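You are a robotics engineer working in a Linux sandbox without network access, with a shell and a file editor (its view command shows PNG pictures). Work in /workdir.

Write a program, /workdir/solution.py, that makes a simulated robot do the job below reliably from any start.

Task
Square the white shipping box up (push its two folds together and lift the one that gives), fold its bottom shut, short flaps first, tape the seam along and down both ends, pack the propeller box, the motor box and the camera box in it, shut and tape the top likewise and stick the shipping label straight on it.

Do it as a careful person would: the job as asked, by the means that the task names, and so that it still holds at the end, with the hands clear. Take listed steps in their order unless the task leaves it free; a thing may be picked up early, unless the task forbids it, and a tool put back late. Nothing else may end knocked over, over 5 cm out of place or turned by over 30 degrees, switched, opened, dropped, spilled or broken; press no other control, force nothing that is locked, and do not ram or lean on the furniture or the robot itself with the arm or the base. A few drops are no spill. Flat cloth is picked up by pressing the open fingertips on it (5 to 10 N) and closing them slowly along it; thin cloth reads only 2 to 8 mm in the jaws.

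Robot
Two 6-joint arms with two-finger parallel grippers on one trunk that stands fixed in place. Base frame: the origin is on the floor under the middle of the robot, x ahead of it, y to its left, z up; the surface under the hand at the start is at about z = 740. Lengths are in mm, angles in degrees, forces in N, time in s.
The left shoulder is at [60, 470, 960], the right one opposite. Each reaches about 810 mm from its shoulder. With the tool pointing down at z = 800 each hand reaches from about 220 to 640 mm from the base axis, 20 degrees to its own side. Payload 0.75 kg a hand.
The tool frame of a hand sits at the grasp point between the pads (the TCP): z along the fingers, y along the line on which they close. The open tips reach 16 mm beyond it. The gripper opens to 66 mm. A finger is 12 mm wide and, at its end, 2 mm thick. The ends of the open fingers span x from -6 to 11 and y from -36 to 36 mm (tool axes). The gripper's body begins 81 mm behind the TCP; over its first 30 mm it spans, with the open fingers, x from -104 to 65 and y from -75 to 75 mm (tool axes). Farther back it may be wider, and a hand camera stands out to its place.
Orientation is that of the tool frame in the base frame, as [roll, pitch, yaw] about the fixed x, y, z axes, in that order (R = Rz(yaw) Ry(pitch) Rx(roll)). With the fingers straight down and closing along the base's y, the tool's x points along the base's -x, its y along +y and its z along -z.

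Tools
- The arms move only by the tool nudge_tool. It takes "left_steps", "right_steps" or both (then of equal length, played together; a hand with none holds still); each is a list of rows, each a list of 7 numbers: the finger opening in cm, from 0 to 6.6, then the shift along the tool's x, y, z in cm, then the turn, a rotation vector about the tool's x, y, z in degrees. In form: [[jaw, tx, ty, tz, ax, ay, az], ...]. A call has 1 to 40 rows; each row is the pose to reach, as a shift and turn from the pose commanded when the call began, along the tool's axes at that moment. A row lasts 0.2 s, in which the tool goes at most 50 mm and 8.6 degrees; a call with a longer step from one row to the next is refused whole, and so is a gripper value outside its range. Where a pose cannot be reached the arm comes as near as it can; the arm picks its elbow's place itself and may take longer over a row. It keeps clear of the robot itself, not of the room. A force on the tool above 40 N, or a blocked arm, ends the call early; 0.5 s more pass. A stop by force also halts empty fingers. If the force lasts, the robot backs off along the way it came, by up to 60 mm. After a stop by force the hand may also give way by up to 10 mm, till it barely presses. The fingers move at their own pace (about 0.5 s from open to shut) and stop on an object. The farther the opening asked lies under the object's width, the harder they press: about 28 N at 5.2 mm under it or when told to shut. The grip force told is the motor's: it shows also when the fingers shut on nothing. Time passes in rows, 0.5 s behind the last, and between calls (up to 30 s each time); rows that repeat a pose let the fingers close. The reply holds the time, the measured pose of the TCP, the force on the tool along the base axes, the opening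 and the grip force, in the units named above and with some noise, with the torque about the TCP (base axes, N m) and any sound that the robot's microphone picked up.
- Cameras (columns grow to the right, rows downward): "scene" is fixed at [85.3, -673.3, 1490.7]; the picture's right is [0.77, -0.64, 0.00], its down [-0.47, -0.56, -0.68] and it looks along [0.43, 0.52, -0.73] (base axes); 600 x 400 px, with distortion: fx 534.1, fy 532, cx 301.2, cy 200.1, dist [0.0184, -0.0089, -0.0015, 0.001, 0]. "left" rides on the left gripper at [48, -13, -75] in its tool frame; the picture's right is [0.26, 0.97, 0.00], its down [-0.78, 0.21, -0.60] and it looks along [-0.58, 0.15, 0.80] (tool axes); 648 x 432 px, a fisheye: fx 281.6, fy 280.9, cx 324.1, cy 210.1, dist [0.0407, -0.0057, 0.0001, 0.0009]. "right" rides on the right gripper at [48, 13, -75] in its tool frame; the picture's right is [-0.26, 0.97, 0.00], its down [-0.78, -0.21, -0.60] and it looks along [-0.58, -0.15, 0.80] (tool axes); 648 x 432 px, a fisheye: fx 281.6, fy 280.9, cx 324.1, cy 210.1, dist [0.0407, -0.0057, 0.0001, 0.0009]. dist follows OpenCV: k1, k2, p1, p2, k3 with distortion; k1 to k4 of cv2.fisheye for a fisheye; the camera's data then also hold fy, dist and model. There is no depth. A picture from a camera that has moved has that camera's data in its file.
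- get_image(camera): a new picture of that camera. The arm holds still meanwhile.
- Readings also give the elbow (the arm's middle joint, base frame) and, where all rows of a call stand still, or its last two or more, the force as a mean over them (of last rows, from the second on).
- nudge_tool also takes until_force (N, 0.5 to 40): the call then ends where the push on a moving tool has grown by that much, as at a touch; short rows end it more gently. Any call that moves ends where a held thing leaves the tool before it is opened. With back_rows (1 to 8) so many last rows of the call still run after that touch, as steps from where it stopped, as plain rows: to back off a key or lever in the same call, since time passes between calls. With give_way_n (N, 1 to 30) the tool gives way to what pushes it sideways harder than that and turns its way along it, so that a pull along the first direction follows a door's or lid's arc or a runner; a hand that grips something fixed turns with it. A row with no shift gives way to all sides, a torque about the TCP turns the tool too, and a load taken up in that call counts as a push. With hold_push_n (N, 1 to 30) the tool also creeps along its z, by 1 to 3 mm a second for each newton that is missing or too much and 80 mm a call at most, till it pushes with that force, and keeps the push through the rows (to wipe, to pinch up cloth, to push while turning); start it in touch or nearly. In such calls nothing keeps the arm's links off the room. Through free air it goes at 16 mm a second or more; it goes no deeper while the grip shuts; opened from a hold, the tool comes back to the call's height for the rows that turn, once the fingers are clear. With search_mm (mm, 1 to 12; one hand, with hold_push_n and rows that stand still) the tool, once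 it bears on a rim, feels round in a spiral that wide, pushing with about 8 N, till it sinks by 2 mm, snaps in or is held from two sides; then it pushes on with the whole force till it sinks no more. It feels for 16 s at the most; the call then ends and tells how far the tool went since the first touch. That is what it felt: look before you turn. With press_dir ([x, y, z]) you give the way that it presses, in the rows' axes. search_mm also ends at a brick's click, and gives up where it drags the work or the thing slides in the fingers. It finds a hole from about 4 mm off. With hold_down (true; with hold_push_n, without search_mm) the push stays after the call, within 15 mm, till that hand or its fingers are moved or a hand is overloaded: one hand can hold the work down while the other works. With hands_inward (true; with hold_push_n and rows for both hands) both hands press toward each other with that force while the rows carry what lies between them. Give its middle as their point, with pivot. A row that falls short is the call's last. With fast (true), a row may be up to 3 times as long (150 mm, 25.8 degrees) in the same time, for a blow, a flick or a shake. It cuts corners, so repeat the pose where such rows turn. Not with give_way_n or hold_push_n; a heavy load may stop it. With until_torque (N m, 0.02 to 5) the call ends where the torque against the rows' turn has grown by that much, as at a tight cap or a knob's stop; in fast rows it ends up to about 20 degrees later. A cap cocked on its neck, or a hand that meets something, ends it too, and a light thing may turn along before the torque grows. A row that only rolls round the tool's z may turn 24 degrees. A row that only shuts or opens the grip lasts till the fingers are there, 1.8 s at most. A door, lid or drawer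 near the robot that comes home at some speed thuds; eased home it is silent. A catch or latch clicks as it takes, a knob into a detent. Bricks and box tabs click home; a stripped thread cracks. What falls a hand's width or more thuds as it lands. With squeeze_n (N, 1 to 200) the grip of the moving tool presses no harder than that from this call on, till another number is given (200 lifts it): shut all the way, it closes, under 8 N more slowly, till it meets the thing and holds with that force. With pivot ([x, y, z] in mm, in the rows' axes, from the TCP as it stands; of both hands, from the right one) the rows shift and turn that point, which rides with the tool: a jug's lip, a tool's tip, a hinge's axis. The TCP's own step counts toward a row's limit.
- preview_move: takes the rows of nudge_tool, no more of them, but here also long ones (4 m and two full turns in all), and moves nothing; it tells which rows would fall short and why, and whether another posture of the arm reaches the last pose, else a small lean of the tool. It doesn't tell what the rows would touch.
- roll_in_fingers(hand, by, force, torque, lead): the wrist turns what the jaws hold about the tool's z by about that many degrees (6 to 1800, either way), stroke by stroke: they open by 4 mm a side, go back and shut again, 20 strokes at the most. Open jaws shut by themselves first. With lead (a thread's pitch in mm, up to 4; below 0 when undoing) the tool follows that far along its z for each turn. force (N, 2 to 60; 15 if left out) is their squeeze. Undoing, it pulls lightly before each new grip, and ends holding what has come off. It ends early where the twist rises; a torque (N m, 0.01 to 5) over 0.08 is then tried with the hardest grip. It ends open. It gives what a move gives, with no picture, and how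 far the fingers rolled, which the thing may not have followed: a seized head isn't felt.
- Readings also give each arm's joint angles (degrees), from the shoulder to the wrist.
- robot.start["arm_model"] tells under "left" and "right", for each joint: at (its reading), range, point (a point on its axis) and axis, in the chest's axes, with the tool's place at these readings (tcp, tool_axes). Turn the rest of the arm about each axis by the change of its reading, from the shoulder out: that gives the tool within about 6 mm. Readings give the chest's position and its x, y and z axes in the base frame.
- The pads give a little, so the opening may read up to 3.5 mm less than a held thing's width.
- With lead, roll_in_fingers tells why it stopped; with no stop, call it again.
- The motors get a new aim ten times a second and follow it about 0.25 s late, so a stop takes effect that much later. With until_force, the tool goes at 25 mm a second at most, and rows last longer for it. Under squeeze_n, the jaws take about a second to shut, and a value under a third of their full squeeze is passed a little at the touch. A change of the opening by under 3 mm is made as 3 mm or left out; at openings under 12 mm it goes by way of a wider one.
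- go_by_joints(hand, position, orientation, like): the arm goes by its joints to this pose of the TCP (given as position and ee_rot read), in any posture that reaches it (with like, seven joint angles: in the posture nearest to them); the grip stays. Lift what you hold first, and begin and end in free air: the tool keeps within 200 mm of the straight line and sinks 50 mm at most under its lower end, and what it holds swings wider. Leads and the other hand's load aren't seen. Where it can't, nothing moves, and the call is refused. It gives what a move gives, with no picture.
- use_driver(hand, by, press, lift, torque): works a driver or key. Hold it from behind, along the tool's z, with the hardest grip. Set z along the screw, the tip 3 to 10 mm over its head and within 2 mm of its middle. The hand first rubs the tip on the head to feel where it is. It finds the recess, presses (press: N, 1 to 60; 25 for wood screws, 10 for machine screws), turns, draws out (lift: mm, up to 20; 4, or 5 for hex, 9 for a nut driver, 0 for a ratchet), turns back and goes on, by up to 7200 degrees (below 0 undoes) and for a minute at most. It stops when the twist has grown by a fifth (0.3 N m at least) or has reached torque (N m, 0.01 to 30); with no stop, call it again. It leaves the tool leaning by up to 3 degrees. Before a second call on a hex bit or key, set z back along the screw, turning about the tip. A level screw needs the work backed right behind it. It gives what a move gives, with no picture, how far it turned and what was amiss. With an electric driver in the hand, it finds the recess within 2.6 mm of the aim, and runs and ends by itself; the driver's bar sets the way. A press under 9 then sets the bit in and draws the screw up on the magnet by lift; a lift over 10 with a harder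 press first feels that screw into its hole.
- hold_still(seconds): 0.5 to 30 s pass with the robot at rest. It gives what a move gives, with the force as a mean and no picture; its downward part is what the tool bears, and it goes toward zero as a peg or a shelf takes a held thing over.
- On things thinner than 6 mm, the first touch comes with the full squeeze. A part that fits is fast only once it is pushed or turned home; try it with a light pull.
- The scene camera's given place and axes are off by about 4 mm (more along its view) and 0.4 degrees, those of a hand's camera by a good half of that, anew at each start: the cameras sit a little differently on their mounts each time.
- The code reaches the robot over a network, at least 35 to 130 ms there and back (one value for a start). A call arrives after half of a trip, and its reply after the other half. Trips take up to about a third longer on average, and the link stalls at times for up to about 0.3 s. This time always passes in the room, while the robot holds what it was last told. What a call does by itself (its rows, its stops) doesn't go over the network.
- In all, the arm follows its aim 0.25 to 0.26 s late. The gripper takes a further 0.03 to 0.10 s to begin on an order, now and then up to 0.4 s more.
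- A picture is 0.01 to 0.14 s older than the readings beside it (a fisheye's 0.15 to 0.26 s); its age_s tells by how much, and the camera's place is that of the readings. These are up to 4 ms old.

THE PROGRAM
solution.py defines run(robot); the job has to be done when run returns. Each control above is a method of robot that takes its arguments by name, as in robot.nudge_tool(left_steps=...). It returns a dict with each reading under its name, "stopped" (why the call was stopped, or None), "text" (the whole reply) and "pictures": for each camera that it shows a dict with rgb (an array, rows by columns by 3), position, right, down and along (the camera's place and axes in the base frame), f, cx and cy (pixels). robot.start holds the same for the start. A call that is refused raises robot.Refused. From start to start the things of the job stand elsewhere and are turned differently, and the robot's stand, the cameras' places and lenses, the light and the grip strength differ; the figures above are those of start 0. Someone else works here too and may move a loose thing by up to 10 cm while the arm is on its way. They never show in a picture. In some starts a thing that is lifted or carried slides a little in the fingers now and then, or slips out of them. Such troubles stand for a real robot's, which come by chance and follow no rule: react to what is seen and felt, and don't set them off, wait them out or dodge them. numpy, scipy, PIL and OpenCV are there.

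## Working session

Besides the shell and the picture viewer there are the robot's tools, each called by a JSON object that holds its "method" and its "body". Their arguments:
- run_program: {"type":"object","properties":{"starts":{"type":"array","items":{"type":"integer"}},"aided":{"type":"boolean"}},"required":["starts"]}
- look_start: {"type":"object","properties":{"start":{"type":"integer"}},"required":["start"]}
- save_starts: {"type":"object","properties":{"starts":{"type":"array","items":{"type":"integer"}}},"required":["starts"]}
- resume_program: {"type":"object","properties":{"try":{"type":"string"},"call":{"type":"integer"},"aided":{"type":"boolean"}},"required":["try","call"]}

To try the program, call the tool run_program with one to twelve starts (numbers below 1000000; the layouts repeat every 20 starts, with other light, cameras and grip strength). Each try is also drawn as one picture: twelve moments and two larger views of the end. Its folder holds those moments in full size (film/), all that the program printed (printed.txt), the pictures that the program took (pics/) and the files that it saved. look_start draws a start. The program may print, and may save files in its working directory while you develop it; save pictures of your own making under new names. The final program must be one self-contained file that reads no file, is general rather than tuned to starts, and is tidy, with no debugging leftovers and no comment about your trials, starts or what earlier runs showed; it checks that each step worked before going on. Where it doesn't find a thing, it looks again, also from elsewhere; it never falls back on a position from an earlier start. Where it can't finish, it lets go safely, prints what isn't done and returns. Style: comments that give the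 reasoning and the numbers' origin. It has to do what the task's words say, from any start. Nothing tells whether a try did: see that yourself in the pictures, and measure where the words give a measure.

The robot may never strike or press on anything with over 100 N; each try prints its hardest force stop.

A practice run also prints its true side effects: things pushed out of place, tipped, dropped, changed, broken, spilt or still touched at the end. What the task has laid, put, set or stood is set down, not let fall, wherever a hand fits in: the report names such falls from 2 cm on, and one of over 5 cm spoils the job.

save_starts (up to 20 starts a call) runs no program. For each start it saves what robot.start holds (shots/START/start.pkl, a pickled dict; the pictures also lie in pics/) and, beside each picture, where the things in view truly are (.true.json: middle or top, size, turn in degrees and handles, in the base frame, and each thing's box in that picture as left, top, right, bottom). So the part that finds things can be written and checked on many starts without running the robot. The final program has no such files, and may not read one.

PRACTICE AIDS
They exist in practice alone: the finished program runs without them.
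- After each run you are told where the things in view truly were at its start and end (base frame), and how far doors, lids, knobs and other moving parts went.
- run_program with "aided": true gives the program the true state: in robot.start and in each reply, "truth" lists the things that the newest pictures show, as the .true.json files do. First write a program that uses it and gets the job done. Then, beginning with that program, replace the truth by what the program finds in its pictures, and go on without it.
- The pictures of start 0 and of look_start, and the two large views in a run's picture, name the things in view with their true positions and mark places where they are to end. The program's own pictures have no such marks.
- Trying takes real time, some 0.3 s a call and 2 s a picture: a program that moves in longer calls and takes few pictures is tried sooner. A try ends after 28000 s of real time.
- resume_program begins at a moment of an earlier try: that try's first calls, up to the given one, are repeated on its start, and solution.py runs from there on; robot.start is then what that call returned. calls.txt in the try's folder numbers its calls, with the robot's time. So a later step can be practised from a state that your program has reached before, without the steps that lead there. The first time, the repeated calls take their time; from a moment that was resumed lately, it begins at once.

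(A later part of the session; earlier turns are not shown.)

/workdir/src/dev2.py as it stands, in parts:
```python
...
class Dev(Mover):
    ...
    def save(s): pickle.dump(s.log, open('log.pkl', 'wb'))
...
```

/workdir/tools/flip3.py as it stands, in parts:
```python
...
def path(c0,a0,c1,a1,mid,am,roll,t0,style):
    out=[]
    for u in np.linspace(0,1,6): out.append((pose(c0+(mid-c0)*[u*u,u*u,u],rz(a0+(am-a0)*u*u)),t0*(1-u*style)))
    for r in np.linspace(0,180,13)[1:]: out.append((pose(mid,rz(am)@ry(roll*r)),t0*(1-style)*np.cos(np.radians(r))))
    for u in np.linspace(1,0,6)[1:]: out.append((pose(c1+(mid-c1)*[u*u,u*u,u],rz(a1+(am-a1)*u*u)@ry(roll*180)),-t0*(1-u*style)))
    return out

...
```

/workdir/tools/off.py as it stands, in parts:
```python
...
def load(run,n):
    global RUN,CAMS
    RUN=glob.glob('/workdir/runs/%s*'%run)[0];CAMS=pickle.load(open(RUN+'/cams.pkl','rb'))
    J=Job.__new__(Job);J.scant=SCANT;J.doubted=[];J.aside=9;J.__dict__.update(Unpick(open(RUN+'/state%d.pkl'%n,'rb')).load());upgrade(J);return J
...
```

View /workdir/v/m.png

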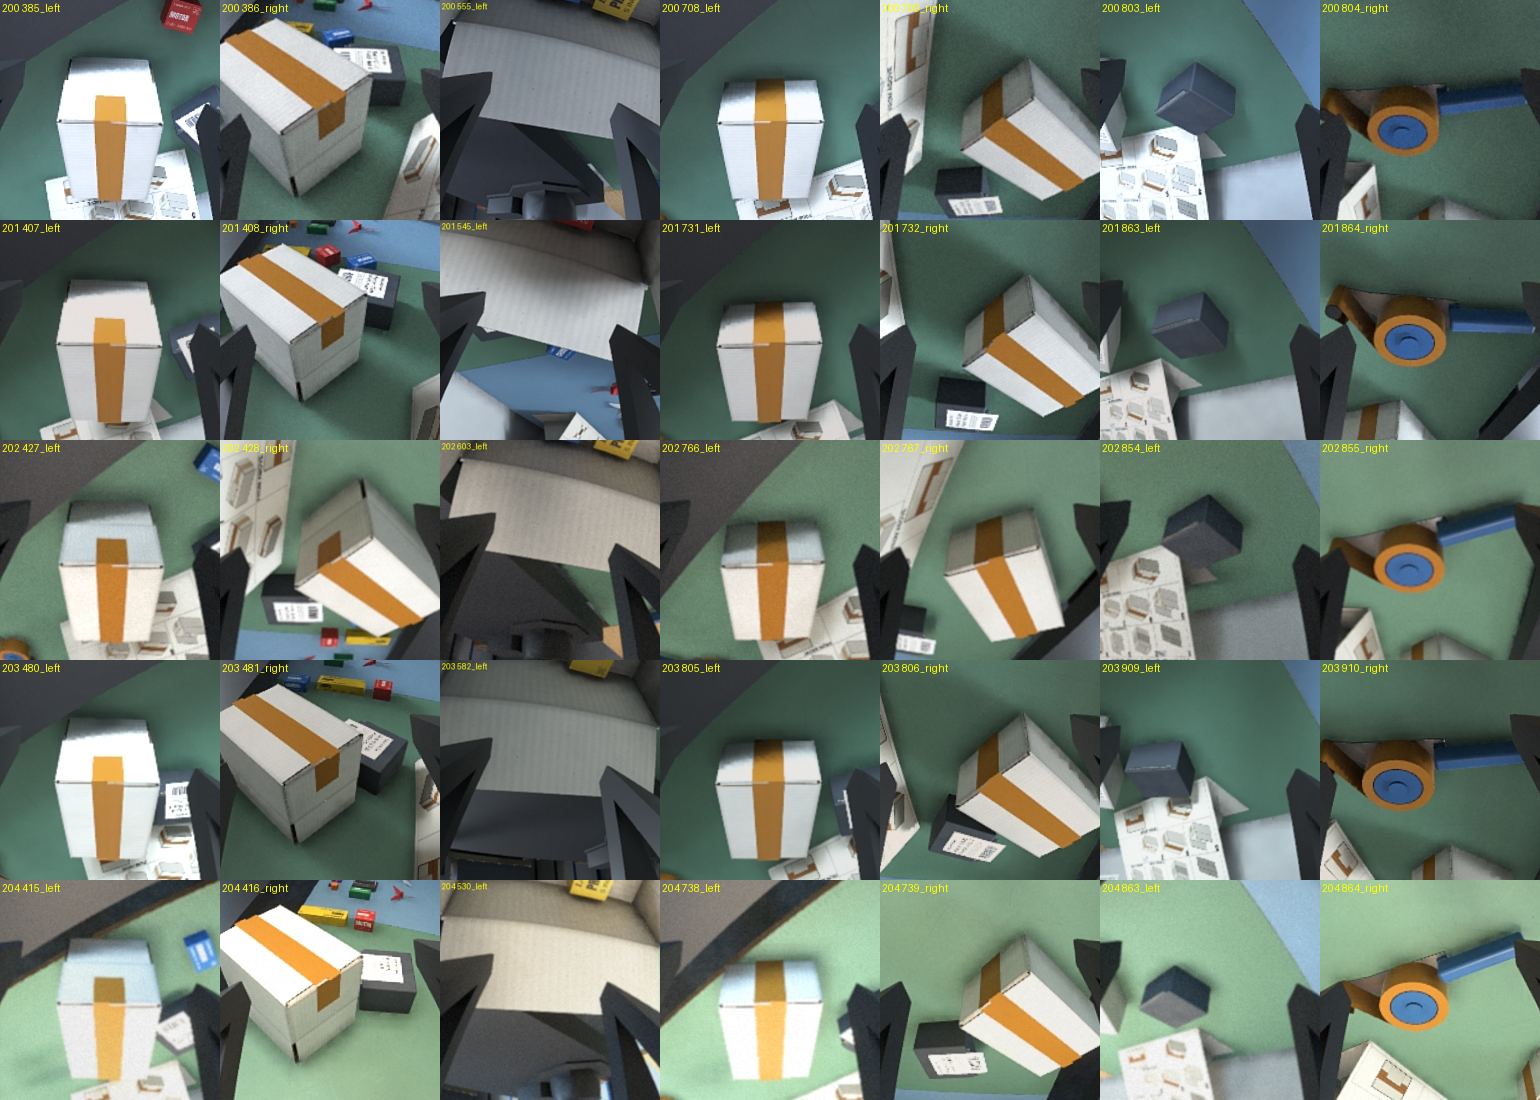

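View /workdir/v/m2.png

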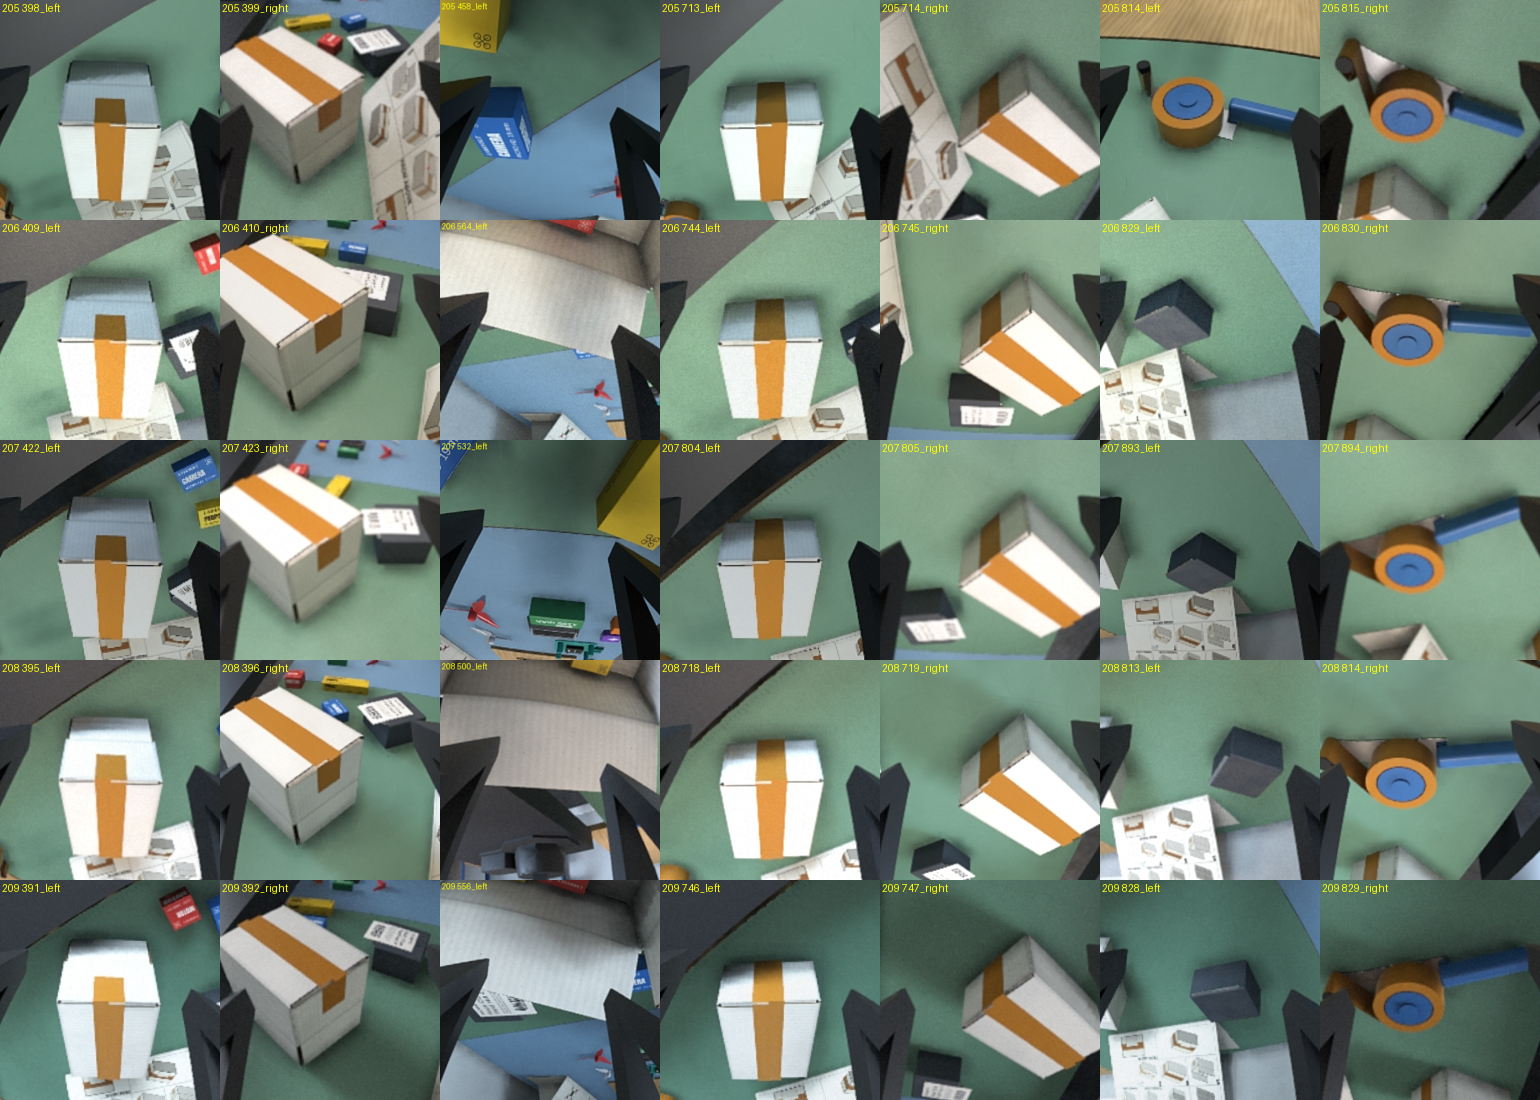

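```bash
cd /workdir && cat > tools/inside.py <<'E'
import sys, glob, json, os
import numpy as np, cv2
from PIL import Image, ImageDraw
run, starts, out = sys.argv[1], sys.argv[2].split(','), sys.argv[3]
ims=[]
for s in starts:
    d=f'runs/{run}_start{s}/pics'
    fs=sorted(glob.glob(d+'/*.png'), key=lambda f:int(os.path.basename(f).split('_')[0]))
    names=[os.path.basename(f)[:-4].split('_')[1] for f in fs]
    trip=[i for i in range(len(fs)-8) if names[i:i+9]==['scene','left','right']*3]
    b,t=[i for i in trip if i+3 not in trip][-2:]
    best=(-1,None)
    for i in range(b+9,t):
        if names[i]=='scene': continue
        j=json.load(open(fs[i][:-3]+'json'))
        p=np.array(j['position'])
        if abs(p[1]+80)>260 or p[2]<900: continue
        h=cv2.cvtColor(cv2.imread(fs[i]),cv2.COLOR_BGR2HSV).astype(int); ok=(h[...,1]>130)&(h[...,2]>25)
        n=min((ok&((h[...,0]<6)|(h[...,0]>172))).sum(),(ok&(abs(h[...,0]-26)<6)).sum(),(ok&(abs(h[...,0]-110)<8)).sum())
        if i>(b+t)/2 and n>best[0]: best=(n,i)
    im=Image.open(fs[best[1]]).convert('RGB').resize((432,288)); ImageDraw.Draw(im).text((2,2),s+' '+os.path.basename(fs[best[1]]),fill=(255,255,0)); ims.append(im)
W=Image.new('RGB',(432*4,288*((len(ims)+3)//4)))
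for k,i in enumerate(ims): W.paste(i,(432*(k%4),288*(k//4)))
W.save(out)
E
rm -f v/m.png; python3 tools/inside.py 179 200,201,202,203,204,205,206,207,208,209 v/m.png
```

```text
(no output)
```

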